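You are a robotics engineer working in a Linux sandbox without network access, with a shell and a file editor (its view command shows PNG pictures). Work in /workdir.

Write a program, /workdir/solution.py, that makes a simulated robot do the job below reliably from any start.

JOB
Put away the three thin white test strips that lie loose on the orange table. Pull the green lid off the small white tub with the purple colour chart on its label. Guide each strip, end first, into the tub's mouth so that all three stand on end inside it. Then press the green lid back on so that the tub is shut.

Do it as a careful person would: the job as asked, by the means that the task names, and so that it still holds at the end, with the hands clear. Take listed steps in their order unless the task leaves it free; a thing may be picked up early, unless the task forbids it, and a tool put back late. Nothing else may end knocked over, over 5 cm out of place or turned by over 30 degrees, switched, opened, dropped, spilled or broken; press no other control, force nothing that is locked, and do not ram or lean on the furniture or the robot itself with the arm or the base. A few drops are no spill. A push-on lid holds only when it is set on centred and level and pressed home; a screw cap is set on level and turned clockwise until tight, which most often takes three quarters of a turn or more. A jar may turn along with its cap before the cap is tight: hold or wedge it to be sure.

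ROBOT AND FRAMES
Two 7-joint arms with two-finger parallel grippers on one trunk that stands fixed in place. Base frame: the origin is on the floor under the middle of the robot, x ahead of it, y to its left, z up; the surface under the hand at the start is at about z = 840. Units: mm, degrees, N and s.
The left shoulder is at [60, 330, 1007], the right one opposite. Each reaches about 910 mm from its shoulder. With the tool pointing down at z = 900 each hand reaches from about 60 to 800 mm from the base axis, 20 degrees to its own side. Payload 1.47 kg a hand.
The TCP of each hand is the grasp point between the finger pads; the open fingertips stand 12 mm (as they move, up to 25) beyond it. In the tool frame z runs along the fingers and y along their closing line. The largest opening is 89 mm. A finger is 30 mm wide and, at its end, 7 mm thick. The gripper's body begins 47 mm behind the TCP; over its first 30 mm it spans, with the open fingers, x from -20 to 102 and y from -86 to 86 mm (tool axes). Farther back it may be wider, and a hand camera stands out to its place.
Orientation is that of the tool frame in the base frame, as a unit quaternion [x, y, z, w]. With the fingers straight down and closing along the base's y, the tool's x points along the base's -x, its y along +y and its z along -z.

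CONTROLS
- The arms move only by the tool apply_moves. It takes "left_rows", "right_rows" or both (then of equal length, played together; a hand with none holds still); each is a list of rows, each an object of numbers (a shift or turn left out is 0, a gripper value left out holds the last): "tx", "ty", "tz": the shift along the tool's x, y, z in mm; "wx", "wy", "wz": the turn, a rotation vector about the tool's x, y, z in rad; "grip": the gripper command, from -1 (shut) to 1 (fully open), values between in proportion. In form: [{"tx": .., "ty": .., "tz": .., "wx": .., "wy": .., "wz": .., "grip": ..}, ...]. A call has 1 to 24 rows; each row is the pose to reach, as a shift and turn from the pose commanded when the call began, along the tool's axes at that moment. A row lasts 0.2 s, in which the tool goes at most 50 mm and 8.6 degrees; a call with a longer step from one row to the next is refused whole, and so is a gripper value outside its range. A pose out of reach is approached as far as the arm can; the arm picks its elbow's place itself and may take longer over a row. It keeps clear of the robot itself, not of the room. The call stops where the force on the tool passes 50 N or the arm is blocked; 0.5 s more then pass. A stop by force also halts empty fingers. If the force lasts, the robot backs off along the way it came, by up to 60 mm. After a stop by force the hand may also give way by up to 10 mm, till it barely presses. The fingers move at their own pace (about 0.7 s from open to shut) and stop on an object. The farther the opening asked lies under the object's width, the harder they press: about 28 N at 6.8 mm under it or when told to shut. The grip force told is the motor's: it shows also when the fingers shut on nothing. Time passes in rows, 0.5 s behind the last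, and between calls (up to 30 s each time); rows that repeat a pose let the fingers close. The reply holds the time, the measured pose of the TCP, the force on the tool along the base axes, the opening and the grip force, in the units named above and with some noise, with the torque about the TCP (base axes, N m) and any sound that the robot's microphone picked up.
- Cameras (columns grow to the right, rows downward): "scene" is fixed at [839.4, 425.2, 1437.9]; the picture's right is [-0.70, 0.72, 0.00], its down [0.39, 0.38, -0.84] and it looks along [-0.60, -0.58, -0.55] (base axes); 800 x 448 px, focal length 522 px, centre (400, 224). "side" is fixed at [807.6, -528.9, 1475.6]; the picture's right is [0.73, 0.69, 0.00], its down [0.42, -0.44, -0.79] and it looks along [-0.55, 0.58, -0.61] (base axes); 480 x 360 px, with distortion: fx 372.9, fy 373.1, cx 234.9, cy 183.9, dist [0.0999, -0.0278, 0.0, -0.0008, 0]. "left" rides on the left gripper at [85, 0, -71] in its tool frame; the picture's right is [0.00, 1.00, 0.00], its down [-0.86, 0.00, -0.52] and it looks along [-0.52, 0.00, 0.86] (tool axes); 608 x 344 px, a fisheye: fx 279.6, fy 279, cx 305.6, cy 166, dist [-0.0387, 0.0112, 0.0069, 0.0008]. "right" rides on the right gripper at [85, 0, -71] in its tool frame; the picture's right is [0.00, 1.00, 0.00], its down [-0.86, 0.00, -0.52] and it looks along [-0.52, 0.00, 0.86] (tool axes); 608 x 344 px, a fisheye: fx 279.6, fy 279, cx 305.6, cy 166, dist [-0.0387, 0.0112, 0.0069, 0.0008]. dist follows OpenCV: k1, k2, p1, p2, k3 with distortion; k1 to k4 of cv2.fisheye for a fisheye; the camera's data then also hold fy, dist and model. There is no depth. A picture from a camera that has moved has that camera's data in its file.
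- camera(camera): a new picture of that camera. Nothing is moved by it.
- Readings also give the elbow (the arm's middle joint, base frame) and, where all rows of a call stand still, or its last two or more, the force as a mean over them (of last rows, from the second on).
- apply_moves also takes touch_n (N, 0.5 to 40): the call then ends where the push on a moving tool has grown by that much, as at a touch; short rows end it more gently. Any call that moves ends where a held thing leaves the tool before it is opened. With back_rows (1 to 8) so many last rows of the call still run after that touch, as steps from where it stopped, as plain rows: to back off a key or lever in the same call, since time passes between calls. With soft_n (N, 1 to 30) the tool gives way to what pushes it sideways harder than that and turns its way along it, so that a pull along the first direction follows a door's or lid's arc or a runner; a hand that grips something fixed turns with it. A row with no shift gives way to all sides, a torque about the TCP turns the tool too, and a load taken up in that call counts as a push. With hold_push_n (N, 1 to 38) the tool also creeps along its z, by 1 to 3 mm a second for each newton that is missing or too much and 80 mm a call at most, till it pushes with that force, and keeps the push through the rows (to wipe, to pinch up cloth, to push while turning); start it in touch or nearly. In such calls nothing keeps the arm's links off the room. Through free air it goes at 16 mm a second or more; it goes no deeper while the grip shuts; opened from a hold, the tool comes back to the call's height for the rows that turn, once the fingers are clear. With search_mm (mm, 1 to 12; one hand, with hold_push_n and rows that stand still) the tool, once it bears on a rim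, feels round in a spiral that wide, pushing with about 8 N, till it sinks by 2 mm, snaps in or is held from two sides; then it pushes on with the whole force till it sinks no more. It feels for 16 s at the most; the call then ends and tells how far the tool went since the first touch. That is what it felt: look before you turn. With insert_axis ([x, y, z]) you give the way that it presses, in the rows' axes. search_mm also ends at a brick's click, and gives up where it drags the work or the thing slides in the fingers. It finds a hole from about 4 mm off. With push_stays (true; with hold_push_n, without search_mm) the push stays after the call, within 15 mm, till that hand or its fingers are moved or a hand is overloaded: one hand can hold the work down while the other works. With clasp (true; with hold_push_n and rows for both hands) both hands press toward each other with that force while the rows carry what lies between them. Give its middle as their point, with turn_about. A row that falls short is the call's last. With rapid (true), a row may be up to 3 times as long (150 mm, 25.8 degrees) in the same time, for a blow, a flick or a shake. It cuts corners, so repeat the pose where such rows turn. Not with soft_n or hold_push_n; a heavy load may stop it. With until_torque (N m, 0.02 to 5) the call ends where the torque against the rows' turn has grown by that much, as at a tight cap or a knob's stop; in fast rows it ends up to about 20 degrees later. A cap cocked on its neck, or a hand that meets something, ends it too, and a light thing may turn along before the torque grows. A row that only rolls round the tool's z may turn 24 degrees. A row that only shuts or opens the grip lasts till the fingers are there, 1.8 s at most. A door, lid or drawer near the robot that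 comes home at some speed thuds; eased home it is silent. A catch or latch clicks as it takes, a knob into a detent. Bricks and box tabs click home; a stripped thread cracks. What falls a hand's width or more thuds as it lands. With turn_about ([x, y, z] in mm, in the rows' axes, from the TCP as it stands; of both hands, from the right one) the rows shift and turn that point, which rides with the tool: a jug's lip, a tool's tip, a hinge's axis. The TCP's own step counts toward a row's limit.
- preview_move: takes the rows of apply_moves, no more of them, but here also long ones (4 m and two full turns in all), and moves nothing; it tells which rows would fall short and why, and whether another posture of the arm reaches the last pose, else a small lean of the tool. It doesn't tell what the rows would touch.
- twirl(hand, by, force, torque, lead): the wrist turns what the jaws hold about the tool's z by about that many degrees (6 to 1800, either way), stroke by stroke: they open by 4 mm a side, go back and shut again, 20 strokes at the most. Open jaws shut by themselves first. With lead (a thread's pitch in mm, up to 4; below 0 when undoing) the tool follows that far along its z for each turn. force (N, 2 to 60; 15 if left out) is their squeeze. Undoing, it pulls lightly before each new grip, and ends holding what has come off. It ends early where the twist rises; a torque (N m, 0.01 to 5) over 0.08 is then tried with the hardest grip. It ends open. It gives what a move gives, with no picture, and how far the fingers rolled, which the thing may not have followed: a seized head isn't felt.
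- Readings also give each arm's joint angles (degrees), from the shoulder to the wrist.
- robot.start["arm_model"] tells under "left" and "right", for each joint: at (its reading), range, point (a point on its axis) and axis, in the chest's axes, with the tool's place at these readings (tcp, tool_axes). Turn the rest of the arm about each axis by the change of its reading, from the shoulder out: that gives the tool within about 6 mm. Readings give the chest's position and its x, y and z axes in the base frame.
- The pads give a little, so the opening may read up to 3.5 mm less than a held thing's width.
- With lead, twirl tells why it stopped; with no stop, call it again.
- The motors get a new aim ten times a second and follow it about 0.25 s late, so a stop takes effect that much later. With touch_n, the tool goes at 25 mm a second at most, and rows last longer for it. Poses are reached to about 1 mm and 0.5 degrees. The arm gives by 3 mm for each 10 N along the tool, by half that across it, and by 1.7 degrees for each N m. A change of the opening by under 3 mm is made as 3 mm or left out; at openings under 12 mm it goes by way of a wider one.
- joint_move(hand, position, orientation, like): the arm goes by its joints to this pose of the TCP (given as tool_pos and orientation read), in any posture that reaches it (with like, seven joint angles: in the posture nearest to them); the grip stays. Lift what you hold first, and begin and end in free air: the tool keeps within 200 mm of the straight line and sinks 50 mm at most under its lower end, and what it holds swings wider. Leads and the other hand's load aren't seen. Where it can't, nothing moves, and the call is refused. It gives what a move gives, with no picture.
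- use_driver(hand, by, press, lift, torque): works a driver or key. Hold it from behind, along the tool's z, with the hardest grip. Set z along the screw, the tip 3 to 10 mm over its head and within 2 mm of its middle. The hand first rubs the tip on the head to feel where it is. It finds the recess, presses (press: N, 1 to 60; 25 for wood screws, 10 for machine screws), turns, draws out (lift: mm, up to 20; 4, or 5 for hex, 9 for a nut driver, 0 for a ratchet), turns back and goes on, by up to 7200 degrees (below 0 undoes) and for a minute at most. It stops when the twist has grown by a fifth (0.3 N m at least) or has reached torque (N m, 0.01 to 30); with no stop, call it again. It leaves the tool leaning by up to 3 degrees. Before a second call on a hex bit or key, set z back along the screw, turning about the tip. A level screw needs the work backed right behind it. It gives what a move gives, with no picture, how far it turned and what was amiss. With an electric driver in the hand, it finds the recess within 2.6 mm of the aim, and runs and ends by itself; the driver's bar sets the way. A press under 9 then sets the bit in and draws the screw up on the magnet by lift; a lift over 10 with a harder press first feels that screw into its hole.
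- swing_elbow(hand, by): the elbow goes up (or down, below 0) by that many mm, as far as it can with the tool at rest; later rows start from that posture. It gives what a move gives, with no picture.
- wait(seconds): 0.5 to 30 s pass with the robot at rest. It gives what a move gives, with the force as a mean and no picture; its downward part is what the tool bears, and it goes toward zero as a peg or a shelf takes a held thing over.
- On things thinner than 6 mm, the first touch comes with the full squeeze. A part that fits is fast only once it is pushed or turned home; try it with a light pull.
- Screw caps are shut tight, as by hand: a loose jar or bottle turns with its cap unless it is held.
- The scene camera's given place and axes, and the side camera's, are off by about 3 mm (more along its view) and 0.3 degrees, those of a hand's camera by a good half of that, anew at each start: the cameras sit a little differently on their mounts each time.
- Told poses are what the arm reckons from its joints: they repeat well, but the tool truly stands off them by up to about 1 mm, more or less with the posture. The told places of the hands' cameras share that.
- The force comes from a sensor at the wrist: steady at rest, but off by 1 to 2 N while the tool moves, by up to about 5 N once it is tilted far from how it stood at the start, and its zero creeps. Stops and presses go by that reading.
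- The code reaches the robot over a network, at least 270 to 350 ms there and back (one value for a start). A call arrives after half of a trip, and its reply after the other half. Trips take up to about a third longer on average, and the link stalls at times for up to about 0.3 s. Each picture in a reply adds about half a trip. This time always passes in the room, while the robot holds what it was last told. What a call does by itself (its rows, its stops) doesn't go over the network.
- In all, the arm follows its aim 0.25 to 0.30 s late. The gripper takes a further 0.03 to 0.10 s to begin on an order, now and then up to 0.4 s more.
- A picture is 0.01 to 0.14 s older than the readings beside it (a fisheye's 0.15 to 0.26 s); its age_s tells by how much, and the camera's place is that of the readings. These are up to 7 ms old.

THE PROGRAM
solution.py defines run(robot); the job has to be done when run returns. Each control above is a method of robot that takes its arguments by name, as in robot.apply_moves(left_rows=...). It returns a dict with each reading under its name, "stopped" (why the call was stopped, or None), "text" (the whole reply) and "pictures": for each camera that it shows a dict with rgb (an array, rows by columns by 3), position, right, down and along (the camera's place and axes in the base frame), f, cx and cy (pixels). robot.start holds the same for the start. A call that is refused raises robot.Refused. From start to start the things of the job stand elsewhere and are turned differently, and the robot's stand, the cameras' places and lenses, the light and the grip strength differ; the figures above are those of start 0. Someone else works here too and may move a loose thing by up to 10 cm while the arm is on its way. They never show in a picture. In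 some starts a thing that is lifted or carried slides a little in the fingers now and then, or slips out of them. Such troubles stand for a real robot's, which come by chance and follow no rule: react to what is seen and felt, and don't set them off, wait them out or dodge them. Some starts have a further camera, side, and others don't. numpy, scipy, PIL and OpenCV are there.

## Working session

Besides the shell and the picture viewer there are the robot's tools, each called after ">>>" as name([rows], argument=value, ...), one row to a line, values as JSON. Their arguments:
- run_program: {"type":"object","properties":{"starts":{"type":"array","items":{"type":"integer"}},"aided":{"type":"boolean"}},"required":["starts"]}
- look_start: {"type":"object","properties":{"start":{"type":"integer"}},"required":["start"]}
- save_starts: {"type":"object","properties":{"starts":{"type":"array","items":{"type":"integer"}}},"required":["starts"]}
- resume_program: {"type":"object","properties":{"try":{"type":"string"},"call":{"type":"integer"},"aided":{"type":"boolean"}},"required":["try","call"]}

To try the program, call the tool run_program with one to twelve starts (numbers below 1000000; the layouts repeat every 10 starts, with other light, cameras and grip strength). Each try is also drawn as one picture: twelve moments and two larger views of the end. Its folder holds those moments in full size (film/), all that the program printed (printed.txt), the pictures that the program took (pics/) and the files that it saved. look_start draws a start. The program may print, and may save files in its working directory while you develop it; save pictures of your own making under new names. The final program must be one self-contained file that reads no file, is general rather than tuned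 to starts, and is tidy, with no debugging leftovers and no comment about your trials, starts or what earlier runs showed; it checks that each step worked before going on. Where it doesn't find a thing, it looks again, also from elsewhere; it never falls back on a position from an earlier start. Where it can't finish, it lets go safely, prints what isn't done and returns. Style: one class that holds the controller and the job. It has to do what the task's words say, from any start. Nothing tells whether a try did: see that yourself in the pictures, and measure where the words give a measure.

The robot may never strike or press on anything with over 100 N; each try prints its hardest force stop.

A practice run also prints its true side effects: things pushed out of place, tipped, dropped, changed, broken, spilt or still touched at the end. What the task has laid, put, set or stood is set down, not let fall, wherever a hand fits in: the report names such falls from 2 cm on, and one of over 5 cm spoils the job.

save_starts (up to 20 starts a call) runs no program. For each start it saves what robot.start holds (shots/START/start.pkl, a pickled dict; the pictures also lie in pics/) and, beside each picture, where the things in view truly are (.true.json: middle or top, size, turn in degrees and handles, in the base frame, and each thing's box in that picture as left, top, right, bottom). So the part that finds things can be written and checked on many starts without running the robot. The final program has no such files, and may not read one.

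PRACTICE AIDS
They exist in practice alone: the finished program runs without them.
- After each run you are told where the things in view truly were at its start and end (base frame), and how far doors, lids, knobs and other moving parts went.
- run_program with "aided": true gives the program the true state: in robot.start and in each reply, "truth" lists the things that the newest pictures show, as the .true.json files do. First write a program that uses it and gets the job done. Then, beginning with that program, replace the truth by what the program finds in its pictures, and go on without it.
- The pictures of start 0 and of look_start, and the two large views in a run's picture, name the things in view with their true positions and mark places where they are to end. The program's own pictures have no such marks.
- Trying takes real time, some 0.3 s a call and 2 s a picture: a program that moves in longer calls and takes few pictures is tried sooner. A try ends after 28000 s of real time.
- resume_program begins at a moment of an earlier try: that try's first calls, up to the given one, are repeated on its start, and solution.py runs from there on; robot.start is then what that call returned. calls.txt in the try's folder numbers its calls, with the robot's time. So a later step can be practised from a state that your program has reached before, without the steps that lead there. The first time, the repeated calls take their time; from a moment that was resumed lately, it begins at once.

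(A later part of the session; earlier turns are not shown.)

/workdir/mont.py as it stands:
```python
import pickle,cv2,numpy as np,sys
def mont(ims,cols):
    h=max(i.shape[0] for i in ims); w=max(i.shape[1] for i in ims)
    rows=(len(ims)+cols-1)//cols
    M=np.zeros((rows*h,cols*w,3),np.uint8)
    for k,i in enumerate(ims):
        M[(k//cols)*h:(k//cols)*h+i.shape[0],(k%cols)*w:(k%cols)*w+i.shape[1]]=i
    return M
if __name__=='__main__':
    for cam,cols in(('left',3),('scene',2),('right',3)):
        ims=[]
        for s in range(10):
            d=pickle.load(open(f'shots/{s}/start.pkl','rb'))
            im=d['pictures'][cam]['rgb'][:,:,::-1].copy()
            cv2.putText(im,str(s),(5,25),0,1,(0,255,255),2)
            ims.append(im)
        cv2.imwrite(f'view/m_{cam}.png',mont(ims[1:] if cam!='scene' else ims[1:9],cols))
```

View /workdir/view/m_left.png

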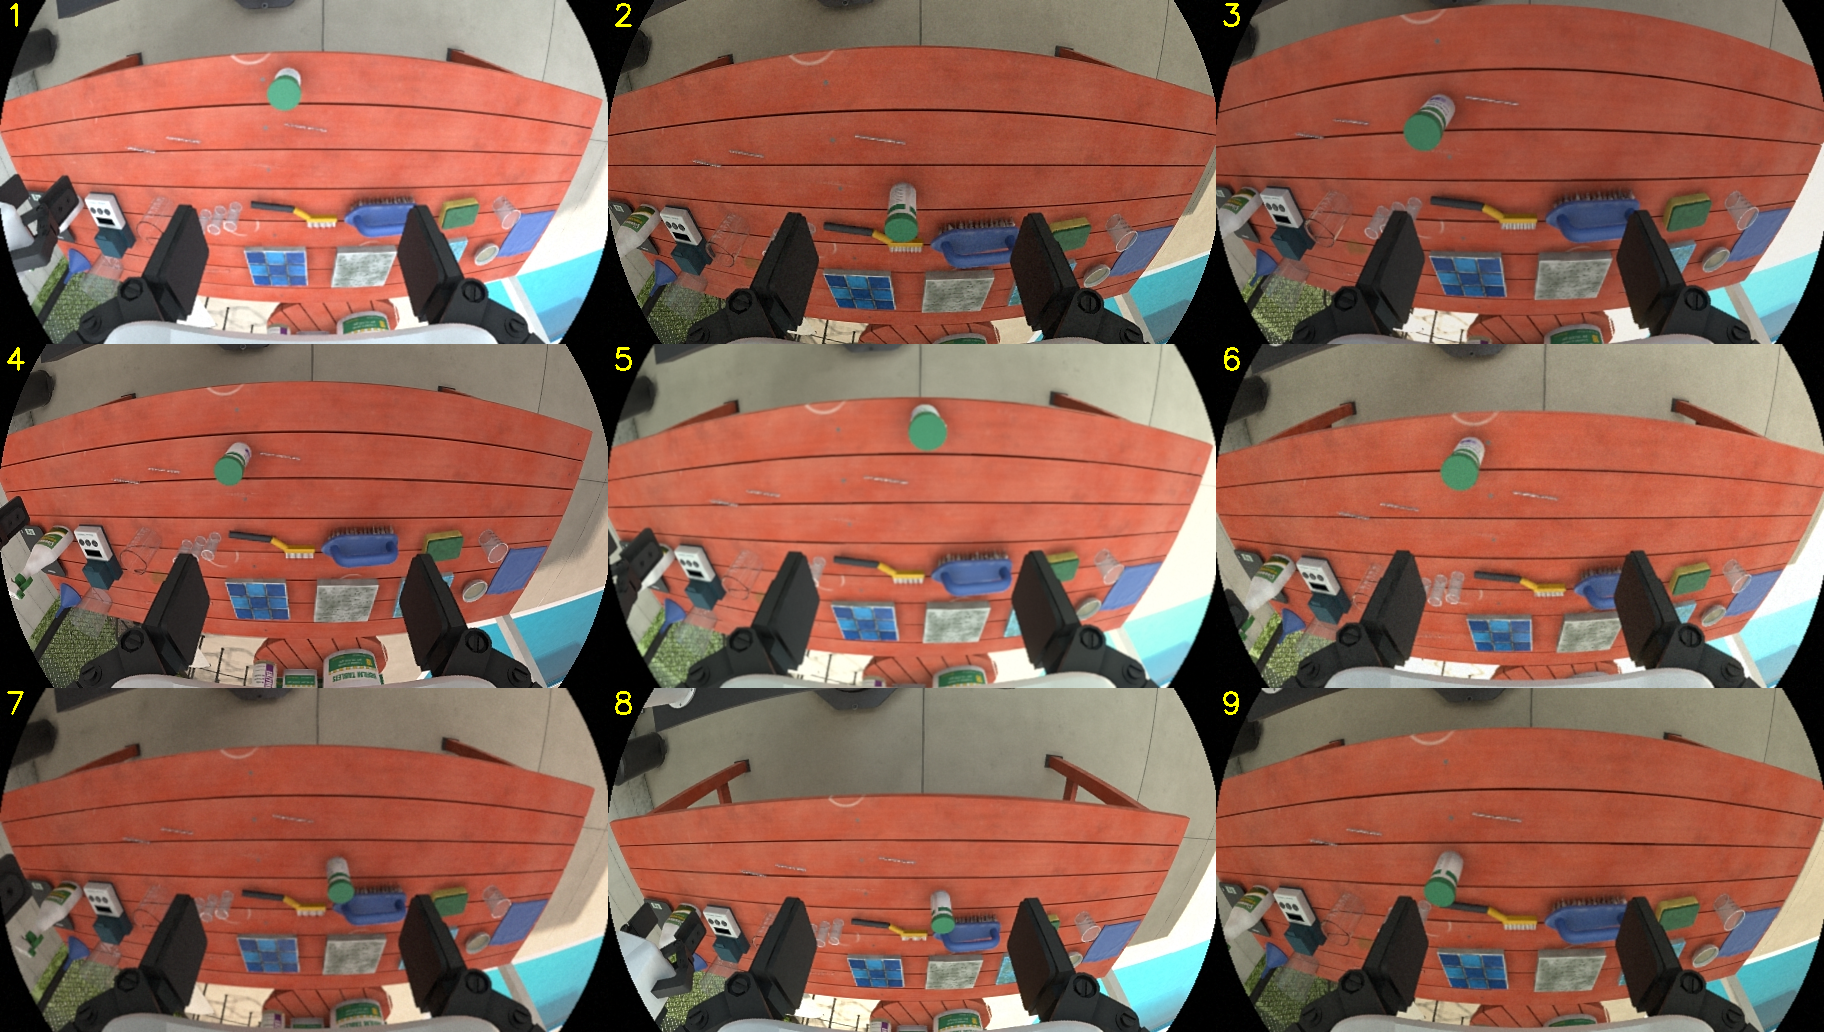

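View /workdir/view/m_scene.png

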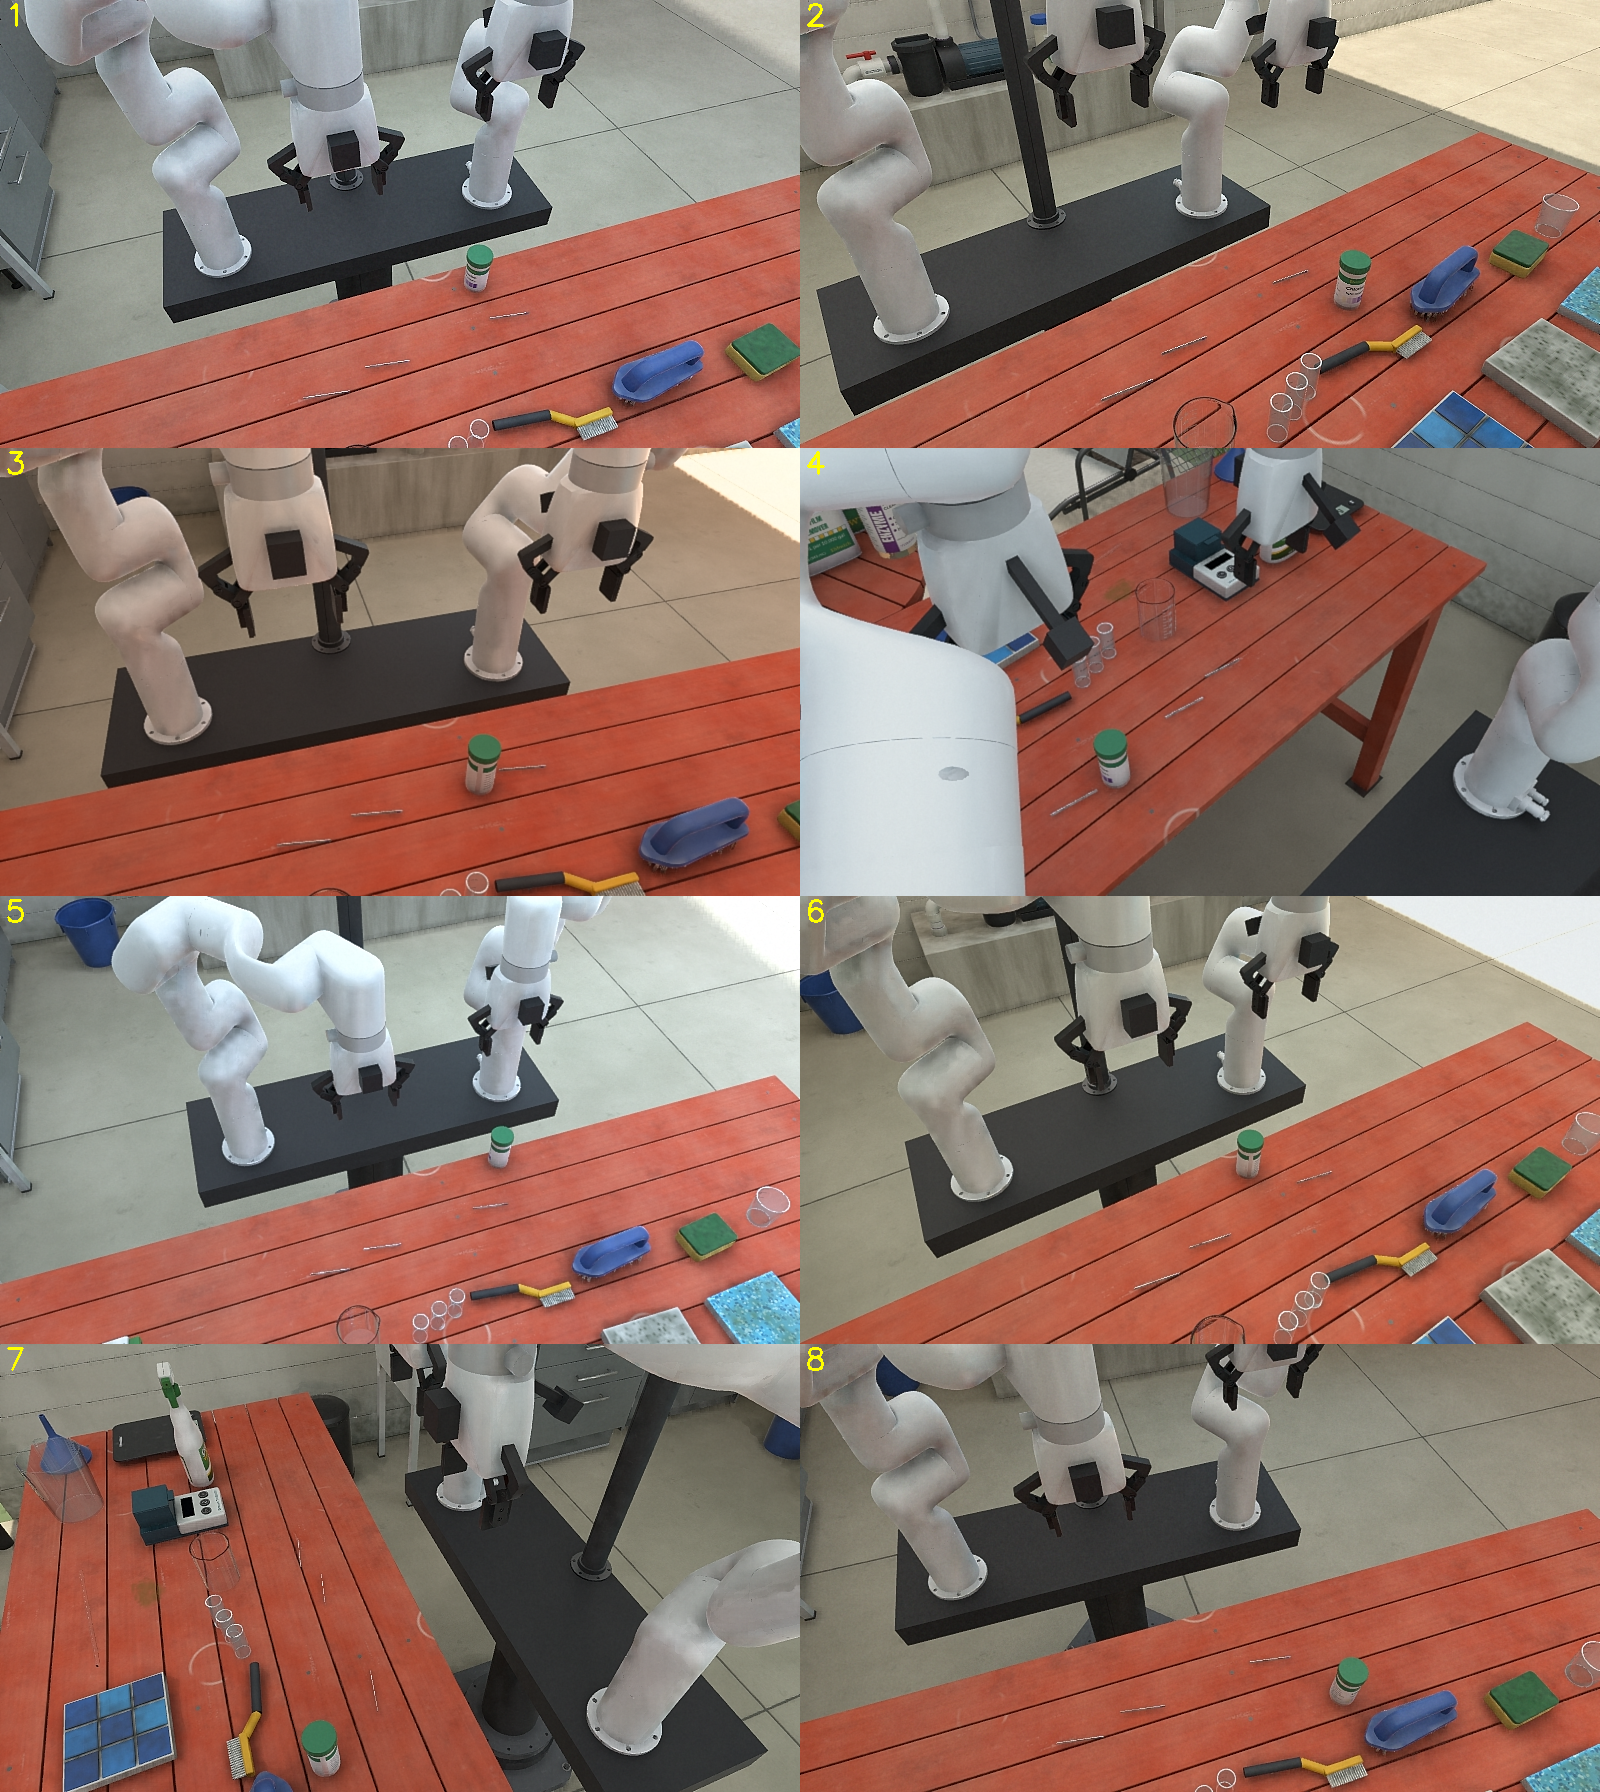

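View /workdir/view/a.png

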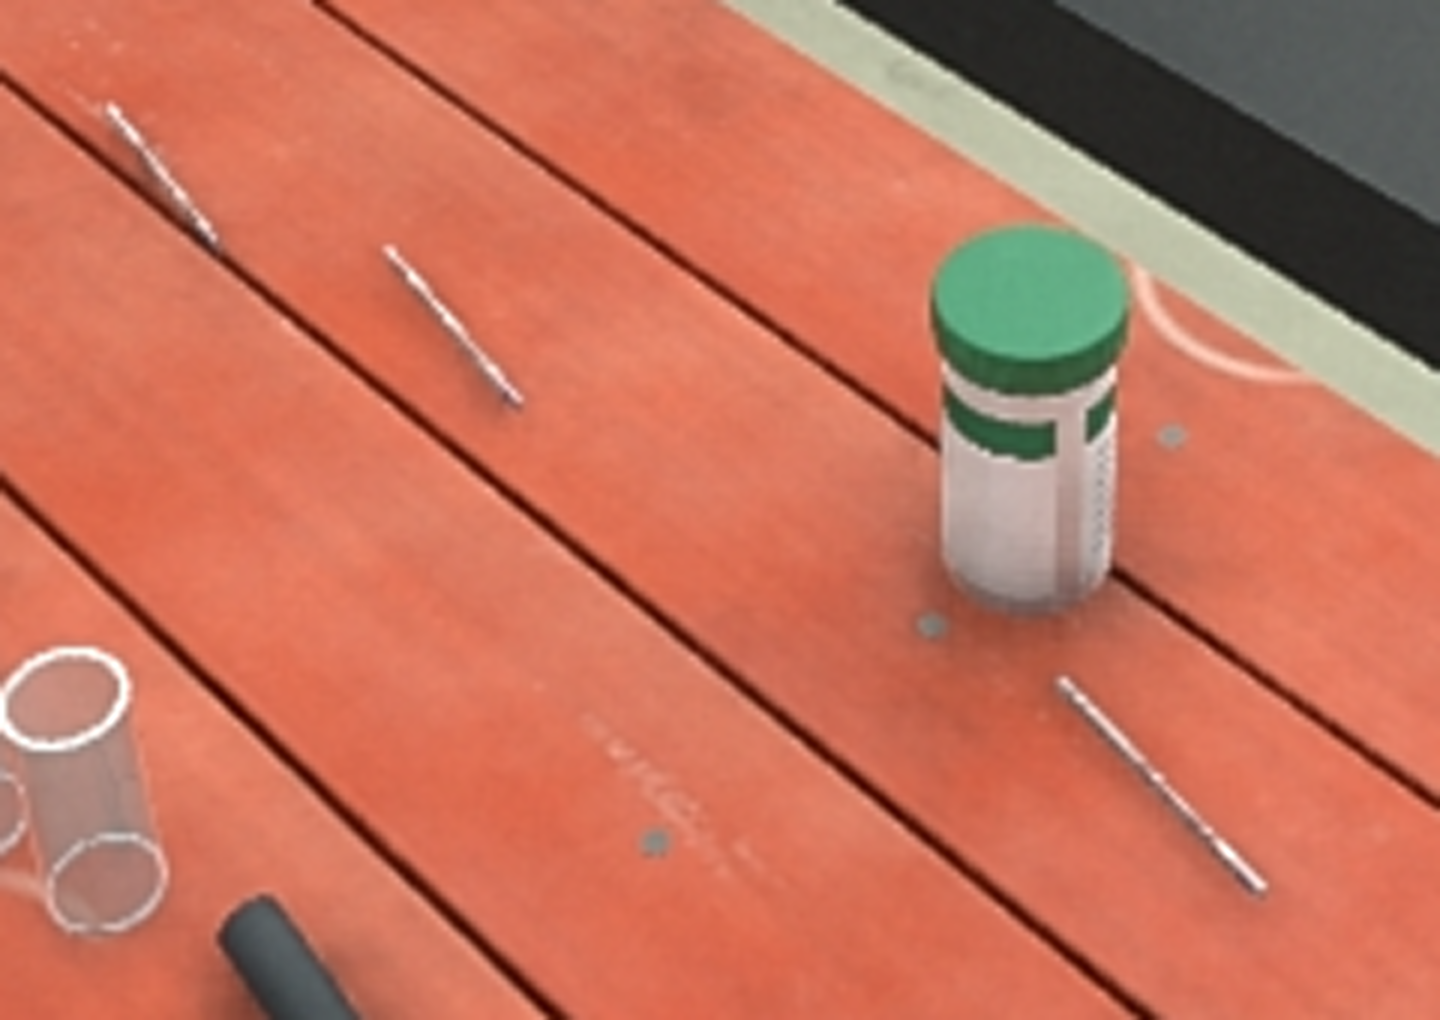

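```bash
cd /workdir; cat > lib.py <<'E'
import numpy as np, cv2, pickle, os
from scipy.spatial.transform import Rotation as Rot
def unit(v):
    v=np.asarray(v,float); return v/np.linalg.norm(v)
def frame(z,y):
    z=unit(z); y=np.asarray(y,float); y=unit(y-z*(y@z)); return np.column_stack([np.cross(y,z),y,z])
DOWN=frame([0,0,-1],[0,1,0])
def Rz(d): return Rot.from_euler('z',d,degrees=True).as_matrix()
def Ry(d): return Rot.from_euler('y',d,degrees=True).as_matrix()
def Rx(d): return Rot.from_euler('x',d,degrees=True).as_matrix()
class Bot:
    def __init__(s,robot):
        s.r=robot; s.last=robot.start; s.n=0
        s.cmd={h:s.pose(h) for h in('left','right')}
    def pose(s,h):
        return np.array(s.last[h+'_tool_pos'],float),Rot.from_quat(s.last[h+'_orientation']).as_matrix()
    def rows(s,h,p,R,step=35,turn=7,grip=None,hold=0):
        p0,R0=s.pose(h)
        p=p0 if p is None else np.asarray(p,float); R=R0 if R is None else R
        d=R0.T@(p-p0); w=Rot.from_matrix(R0.T@R).as_rotvec()
        n=int(max(1,np.ceil(np.linalg.norm(d)/step),np.ceil(np.degrees(np.linalg.norm(w))/turn)))
        out=[]
        for k in list(range(1,n+1))+[n]*hold:
            r=dict(zip(('tx','ty','tz','wx','wy','wz'),map(float,np.r_[d,w]*k/n)))
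            if grip is not None: r['grip']=grip
            out.append(r)
        return out
    def go(s,h,p=None,R=None,step=35,turn=7,grip=None,hold=0,say=True,**kw):
        for _ in range(6):
            rows=s.rows(h,p,R,step,turn,grip,hold)
            s.last=s.r.apply_moves(**{h+'_rows':rows[:24]},**kw)
            if len(rows)<=24 or s.last['stopped']: break
        if say: s.say(h,p,R)
        return s.last
    def say(s,h,p=None,R=None):
        L=s.last; q,Q=s.pose(h)
        print(h,'t',L['time_s'],'pos',q,'err',None if p is None else np.round(q-p,1),None if R is None else round(np.degrees(Rot.from_matrix(Q.T@R).magnitude()),2),'F',L[h+'_ft_force'],'T',L[h+'_wrist_torque'],'open',L[h+'_opening'],L[h+'_finger_force'],'stop',L['stopped'],'q',L[h+'_joint angles'])
    def snap(s,c,tag=''):
        r=s.r.camera(camera=c); s.n+=1
        pickle.dump({'pic':r['pictures'][c],'truth':r.get('truth'),'read':{k:v for k,v in s.last.items() if k!='pictures'}},open(f'snap{s.n:02d}_{c}{tag}.pkl','wb'))
        return r
E
cat > exp1.py <<'E'
def run(robot):
    b=Bot(robot); print(os.getcwd())
    print(robot.start.get('truth'))
    R=Rz(-10)@DOWN
    r=b.go('right',[484,-117,900],R); print(r['text']); print(r.keys(), list(r['pictures']))
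    r=b.snap('right'); print(r['text']); print(r.keys())
    b.go('right',[500,-119,868],R); b.snap('right')
    b.go('right',[560,-130,868],R); b.snap('right')
    b.go('right',[484,-117,900],R)
    R=Rz(80)@DOWN
    b.go('right',[484,-117,900],R); b.snap('right')
    b.go('right',[484+8,-117+45,868],R); b.snap('right')
    b.go('right',[484,-117,900],R)
    b.go('right',None,None,grip=-1); b.snap('right'); b.snap('scene'); b.snap('side')
    print(robot.preview_move(right_rows=[{'tz':-100},{'tz':-1000}]))
E
cat lib.py exp1.py > solution.py
```

```text
(no output)
```

>>> run_program(starts=[0], aided=true)

```text
start 0: the program ran to its end; ended at 20 s after 17 calls; force stops 0; side effects: none; picture: runs/002_start0/film.png
truly, at the start (base frame, mm): chlorine strip tub middle [432.0, 51.0, 884.0], turned -18.0 degrees; chlorine test strip middle [464.0, 123.0, 842.0], turned -10.0 degrees; chlorine test strip middle [484.0, -117.0, 842.0], turned 170.0 degrees; chlorine test strip middle [504.0, -227.0, 842.0], turned -10.0 degrees; chlorine strip tub lid middle [432.0, 51.0, 924.0], turned -18.0 degrees; scrubbing brush middle [650.0, 283.0, 882.0], turned -86.0 degrees; grout brush middle [664.0, 98.0, 848.0], turned -90.0 degrees
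truly, at the end (base frame, mm): chlorine strip tub middle [432.0, 51.0, 884.0], turned -18.0 degrees; chlorine test strip middle [464.0, 123.0, 842.0], turned -10.0 degrees; chlorine test strip middle [484.0, -117.0, 842.0], turned 170.0 degrees; chlorine test strip middle [504.0, -227.0, 842.0], turned -10.0 degrees; chlorine strip tub lid middle [432.0, 51.0, 924.0], turned -18.0 degrees; sample cell middle [662.0, -68.0, 872.0], turned -90.0 degrees; sample cell middle [650.0, -30.0, 872.0], turned -90.0 degrees; sample cell middle [674.0, -106.0, 872.0], turned -90.0 degrees; lab beaker middle [660.0, -210.0, 887.0], turned -90.0 degrees; grout brush middle [664.0, 98.0, 848.0], turned -90.0 degrees; power key middle [660.0, -382.0, 878.0], slid to -0.0 (shut 0.0, open 2.0); zero key middle [660.0, -410.0, 878.0], slid to -0.0 (shut 0.0, open 2.0); read key middle [660.0, -438.0, 878.0], slid to -0.0 (shut 0.0, open 2.0); turbidity meter middle [710.0, -410.0, 858.0], turned -90.0 degrees; meter hood middle [757.0, -410.0, 904.0], turned to -0.0 degrees (shut 0.0, open 105.0); tile sample middle [850.0, 50.0, 849.0], turned -88.0 degrees
truly, parts that move: power key slides from 0 (shut) to 2 (open) mm: -0 at the start, -0 to -0 on the way, -0 at the end; zero key slides from 0 (shut) to 2 (open) mm: -0 at the start, -0 to -0 on the way, -0 at the end; read key slides from 0 (shut) to 2 (open) mm: -0 at the start, -0 to -0 on the way, -0 at the end; meter hood turns from 0 (shut) to 105 (open) degrees: -0 at the start, -0 to -0 on the way, -0 at the end
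re': [432.0, 51.0, 884.0], 'size': [42.0, 42.0, 88.0], 'yaw': -18.0, 'tilt': 0, 'foot_top_z': [840.0, 928.0]}, {'name': 'chlorine test strip', 'centre': [464.0, 123.0, 842.0], 'size': [5.0, 13.0, 74.0], 'yaw': -10.0, 'tilt': 90, 'foot_top_z': [840.0, 845.0]}, {'name': 'chlorine test strip', 'centre': [484.0, -117.0, 842.0], 'size': [5.0, 13.0, 74.0], 'yaw': 170.0, 'tilt': 90, 'foot_top_z': [840.0, 845.0]}, {'name': 'chlorine test strip', 'centre': [504.0, -227.0, 842.0], 'size': [5.0, 13.0, 74.0], 'yaw': -10.0, 'tilt': 90, 'foot_top_z': [840.0, 845.0]}, {'name': 'chlorine strip tub lid', 'centre': [432.0, 51.0, 924.0], 'size': [48.0, 47.0, 13.0], 'yaw': -18.0, 'tilt': 0, 'foot_top_z': [918.0, 931.0]}, {'name': 'sample cell', 'centre': [662.0, -68.0, 872.0], 'size': [27.0, 27.0, 64.0], 'yaw': -90.0, 'tilt': 0, 'foot_top_z': [840.0, 904.0]}, {'name': 'sample cell', 'centre': [650.0, -30.0, 872.0], 'size': [27.0, 27.0, 64.0], 'yaw': -90.0, 'tilt': 0, 'foot_top_z': [840.0, 904.0]}, {'name': 'sample cell', 'centre': [674.0, -106.0, 872.0], 'size': [27.0, 27.0, 64.0], 'yaw': -90.0, 'tilt': 0, 'foot_top_z': [840.0, 904.0]}, {'name': 'lab beaker', 'centre': [660.0, -210.0, 887.0], 'size': [75.0, 71.0, 95.0], 'yaw': -90.0, 'tilt': 0, 'foot_top_z': [840.0, 935.0]}, {'name': 'grout brush', 'centre': [664.0, 98.0, 848.0], 'size': [184.0, 16.0, 72.0], 'yaw': -90.0, 'tilt': 90, 'foot_top_z': [840.0, 856.0], 'handles': [[642.0, 52.0, 848.0]]}, {'name': 'power key', 'centre': [660.0, -382.0, 878.0], 'handles': [[660.0, -382.0, 879.0]], 'moves': 'slides', 'axis': [0.0, 0.0, -1.0], 'now': -0.0, 'shut_open': [0.0, 2.0]}, {'name': 'zero key', 'centre': [660.0, -410.0, 878.0], 'handles': [[660.0, -410.0, 879.0]], 'moves': 'slides', 'axis': [0.0, 0.0, -1.0], 'now': -0.0, 'shut_open': [0.0, 2.0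]}, {'name': 'read key', 'centre': [660.0, -438.0, 878.0], 'handles': [[660.0, -438.0, 879.0]], 'moves': 'slides', 'axis': [0.0, 0.0, -1.0], 'now': -0.0, 'shut_open': [0.0, 2.0]}, {'name': 'turbidity meter', 'centre': [710.0, -410.0, 858.0], 'size': [100.0, 170.0, 36.0], 'yaw': -90.0, 'tilt': 0, 'foot_top_z': [840.0, 876.0]}, {'name': 'meter hood', 'centre': [757.0, -410.0, 904.0], 'handles': [[716.0, -410.0, 915.0]], 'moves': 'turns', 'axis': [0.0, 1.0, 0.0], 'pivot': [794.0, -410.0, 877.0], 'now': -0.0, 'shut_open': [0.0, 105.0]}, {'name': 'tile sample', 'centre': [850.0, 50.0, 849.0], 'size': [150.0, 150.0, 18.0], 'yaw': -88.0, 'tilt': 0, 'foot_top_z': [840.0, 858.0]}], 'pictures': {}}
```

```bash
cd /workdir; ls -R runs | head -80; cut -c1-600 runs/002_start0/printed.txt; cat runs/002_start0/calls.txt | cut -c1-200
```

```text
runs:
002_start0

runs/002_start0:
calls.txt
film
film.png
pics
printed.txt
snap01_right.pkl
snap02_right.pkl
snap03_right.pkl
snap04_right.pkl
snap05_right.pkl
snap06_right.pkl
snap07_scene.pkl
snap08_side.pkl
solution.py

runs/002_start0/film:
00_0s.png
01_0s.png
02_6s.png
03_6s.png
04_6s.png
05_14s.png
06_14s.png
07_19s.png
08_19s.png
09_19s.png
10_20s.png
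11_20s.png

runs/002_start0/pics:
000_left.json
000_left.png
000_right.json
000_right.png
000_scene.json
000_scene.png
000_side.json
000_side.png
002_right.json
002_right.png
004_right.json
004_right.png
007_right.json
007_right.png
011_right.json
011_right.png
013_right.json
013_right.png
016_right.json
016_right.png
017_scene.json
017_scene.png
018_side.json
018_side.png
/workdir/runs/002_start0
[{'name': 'chlorine strip tub', 'centre': [432.0, 51.0, 884.0], 'size': [42.0, 42.0, 88.0], 'yaw': -18.0, 'tilt': 0, 'foot_top_z': [840.0, 928.0]}, {'name': 'chlorine test strip', 'centre': [464.0, 123.0, 842.0], 'size': [5.0, 13.0, 74.0], 'yaw': -10.0, 'tilt': 90, 'foot_top_z': [840.0, 845.0]}, {'name': 'chlorine test strip', 'centre': [484.0, -117.0, 842.0], 'size': [5.0, 13.0, 74.0], 'yaw': 170.0, 'tilt': 90, 'foot_top_z': [840.0, 845.0]}, {'name': 'chlorine test strip', 'centre': [504.0, -227.0, 842.0], 'size': [5.0, 13.0, 74.0], 'yaw': -10.0, 'tilt': 90, 'foot_top_z': [840.0, 845.0]}, {'n
right t 2.9 pos [ 483.8 -118.1  899.8] err [-0.2 -1.1 -0.2] 0.36 F [0.1, -0.1, -0.1] T [0.01, 0.0, 0.0] open 88.8 0.0 stop None q [65.0, 6.8, -39.2, 122.2, 5.0, 52.7, -147.1]
time_s: 2.9
left_tool_pos: [363.9, 144.6, 1181.0]
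left_orientation: [0.0, 1.0, 0.001, -0.001]
left_ft_force: [0.2, 0.1, 0.2]
left_wrist_torque: [-0.02, 0.02, 0.01]
left_opening: 88.8
left_finger_force: 0.0
left_joint angles: [66.7, -22.1, -25.5, 100.6, -9.4, 99.6, -138.7]
left_elbow: [53.8, 400.1, 1296.0]
right_tool_pos: [483.8, -118.1, 899.8]
right_orientation: [0.087, 0.996, -0.003, 0.001]
right_ft_force: [0.1, -0.1, -0.1]
right_wrist_torque: [0.01, 0.0, 0.0]
right_opening: 88.8
right_finger_force: 0.0
right_joint angles: [65.0, 6.8, -39.2, 122.2, 5.0, 52.7, -147.1]
right_elbow: [122.3, -276.0, 1293.0]
right joints allow a turn about the tool's z of: [360.0, -30.0]
chest position: [0.2, -0.1, 1006.9]
chest axes: [[1.0, 0.0, -0.0001], [0.0, 1.0, 0.0], [0.0001, 0.0, 1.0]]
dict_keys(['stopped', 'text', 'time_s', 'left_tool_pos', 'left_orientation', 'left_ft_force', 'left_wrist_torque', 'left_opening', 'left_finger_force', 'left_joint angles', 'left_elbow', 'right_tool_pos', 'right_orientation', 'right_ft_force', 'right_wrist_torque', 'right_opening', 'right_finger_force', 'right_joint angles', 'right_elbow', "right joints allow a turn about the tool's z of", 'chest position', 'chest axes', 'truth', 'pictures']) []
taken
dict_keys(['stopped', 'text', 'taken', 'truth', 'pictures'])
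right t 4.6 pos [ 500.3 -118.4  868.2] err [0.3 0.6 0.2] 0.29 F [0.0, 0.2, 0.1] T [-0.02, -0.01, 0.0] open 88.8 0.0 stop None q [65.6, 14.1, -41.7, 120.8, 12.7, 49.4, -153.7]
right t 6.3 pos [ 559.8 -129.4  868.4] err [-0.2  0.6  0.4] 0.35 F [0.0, 0.3, 0.1] T [-0.04, -0.01, 0.0] open 88.8 0.1 stop None q [56.4, 24.0, -38.7, 108.4, 18.7, 54.1, -161.1]
right t 8.2 pos [ 483.  -116.9  899.1] err [-1.   0.1 -0.9] 0.36 F [-0.2, -0.1, -0.2] T [0.02, -0.02, 0.0] open 88.8 0.0 stop None q [66.4, 6.8, -40.5, 122.5, 5.3, 52.3, -147.1]
right t 13.5 pos [ 484.9 -118.1  898.3] err [ 0.9 -1.1 -1.7] 7.82 F [-0.1, 0.0, -0.2] T [0.0, -0.01, 0.0] open 88.8 0.1 stop None q [-33.8, 104.8, 120.5, 115.0, -91.5, 123.4, -175.4]
right t 15.0 pos [ 483.8 -116.9  898.4] err [ -8.2 -44.9  30.4] 7.98 F [-0.3, 0.0, 0.2] T [-0.01, -0.04, 0.0] open 88.8 0.0 stop None q [-34.3, 103.5, 119.5, 115.0, -90.5, 122.3, -175.1]
right t 16.5 pos [ 483.7 -116.9  898.4] err [-0.3  0.1 -1.6] 7.98 F [-0.2, 0.1, 0.1] T [-0.02, -0.03, 0.0] open 88.8 0.0 stop None q [-34.3, 103.5, 119.5, 115.0, -90.6, 122.3, -175.1]
right t 18.1 pos [ 483.7 -116.9  898.4] err None None F [-0.2, 0.1, 0.2] T [-0.02, -0.03, 0.0] open 0.0 23.1 stop None q [-34.3, 103.5, 119.5, 115.0, -90.6, 122.3, -175.1]
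{'stopped': None, 'text': 'right hand would fall short: row 2 (row 2: joint 7 at its end (1 is at the shoulder); short by 781.0 mm and 0.0 degrees; no clear posture reaches the last pose from here)', 'right hand would fall short': 'row 2 (row 2: joint 7 at its end (1 is at the shoulder); short by 781.0 mm and 0.0 degrees; no clear posture reaches the last pose from here)', 'truth': [{'name': 'chlorine strip tub', 'centre': [432.0, 51.0, 884.0], 'size': [42.0, 42.0, 88.0], 'yaw': -18.0, 'tilt': 0, 'foot_top_z': [840.0, 928.0]}, {'name': 'chlorine test strip', 'centre': [464.0, 123.0, 842.0], 's
1 2.9 s apply_moves
2 3.2 s camera
3 4.6 s apply_moves
4 4.9 s camera
5 6.3 s apply_moves
6 6.6 s camera
7 8.2 s apply_moves
8 13.5 s apply_moves
9 13.8 s camera
10 15.0 s apply_moves
11 15.3 s camera
12 16.5 s apply_moves
13 18.1 s apply_moves
14 18.4 s camera
15 18.8 s camera
16 19.3 s camera
17 19.7 s preview_move
```

View /workdir/runs/002_start0/film.png

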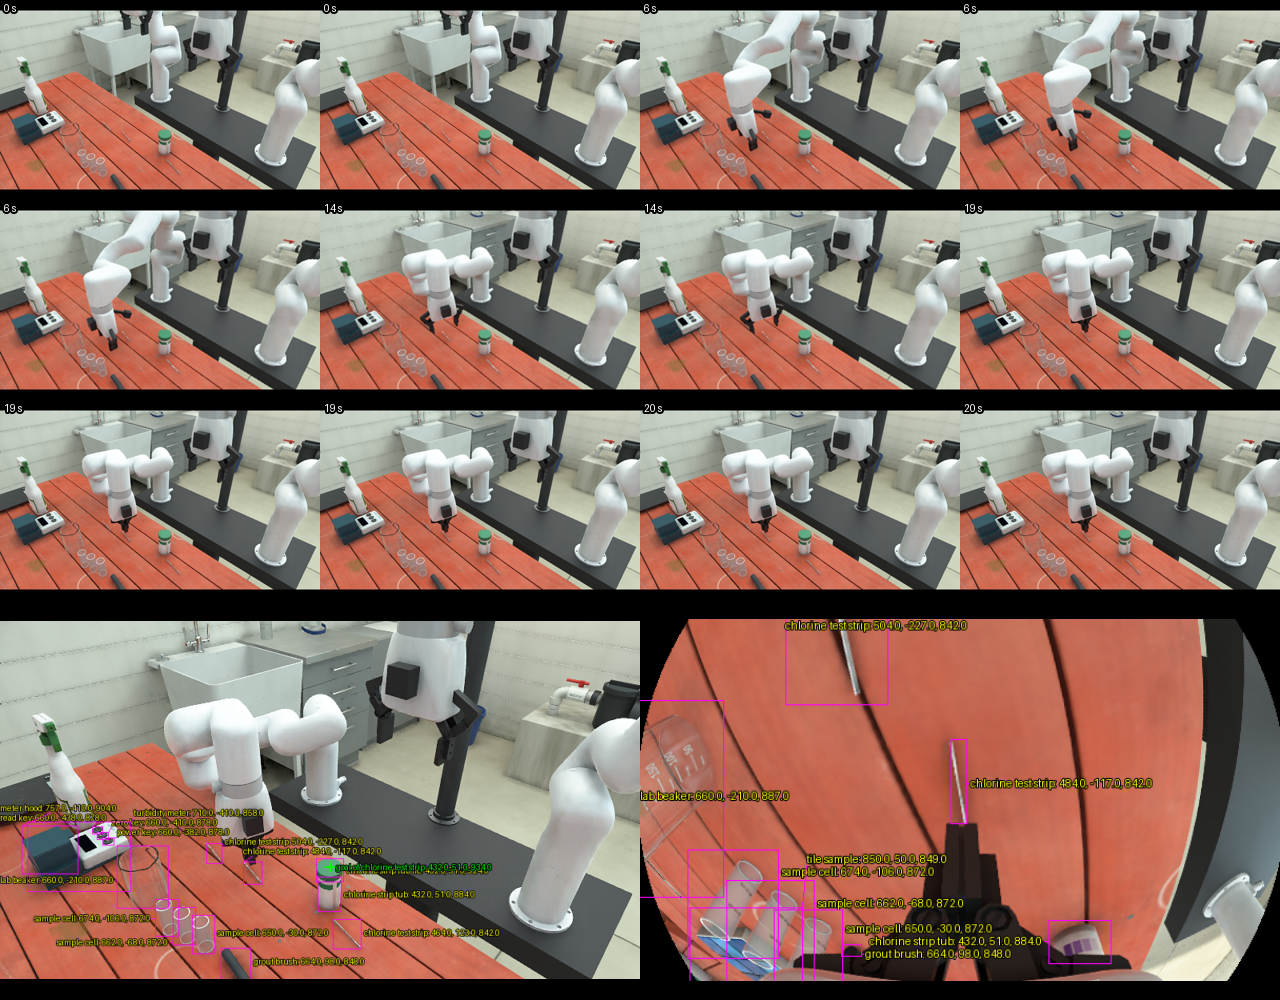

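```bash
cd /workdir; python3 -c "
import cv2,numpy as np
from mont import mont
ims=[cv2.imread(f'runs/002_start0/pics/{n:03d}_right.png') for n in (2,4,7,11)]
ims=[cv2.resize(i,None,fx=1.5,fy=1.5,interpolation=cv2.INTER_CUBIC) for i in ims]
cv2.imwrite('view/a.png',mont(ims,2))
"
```

```text
(no output)
```

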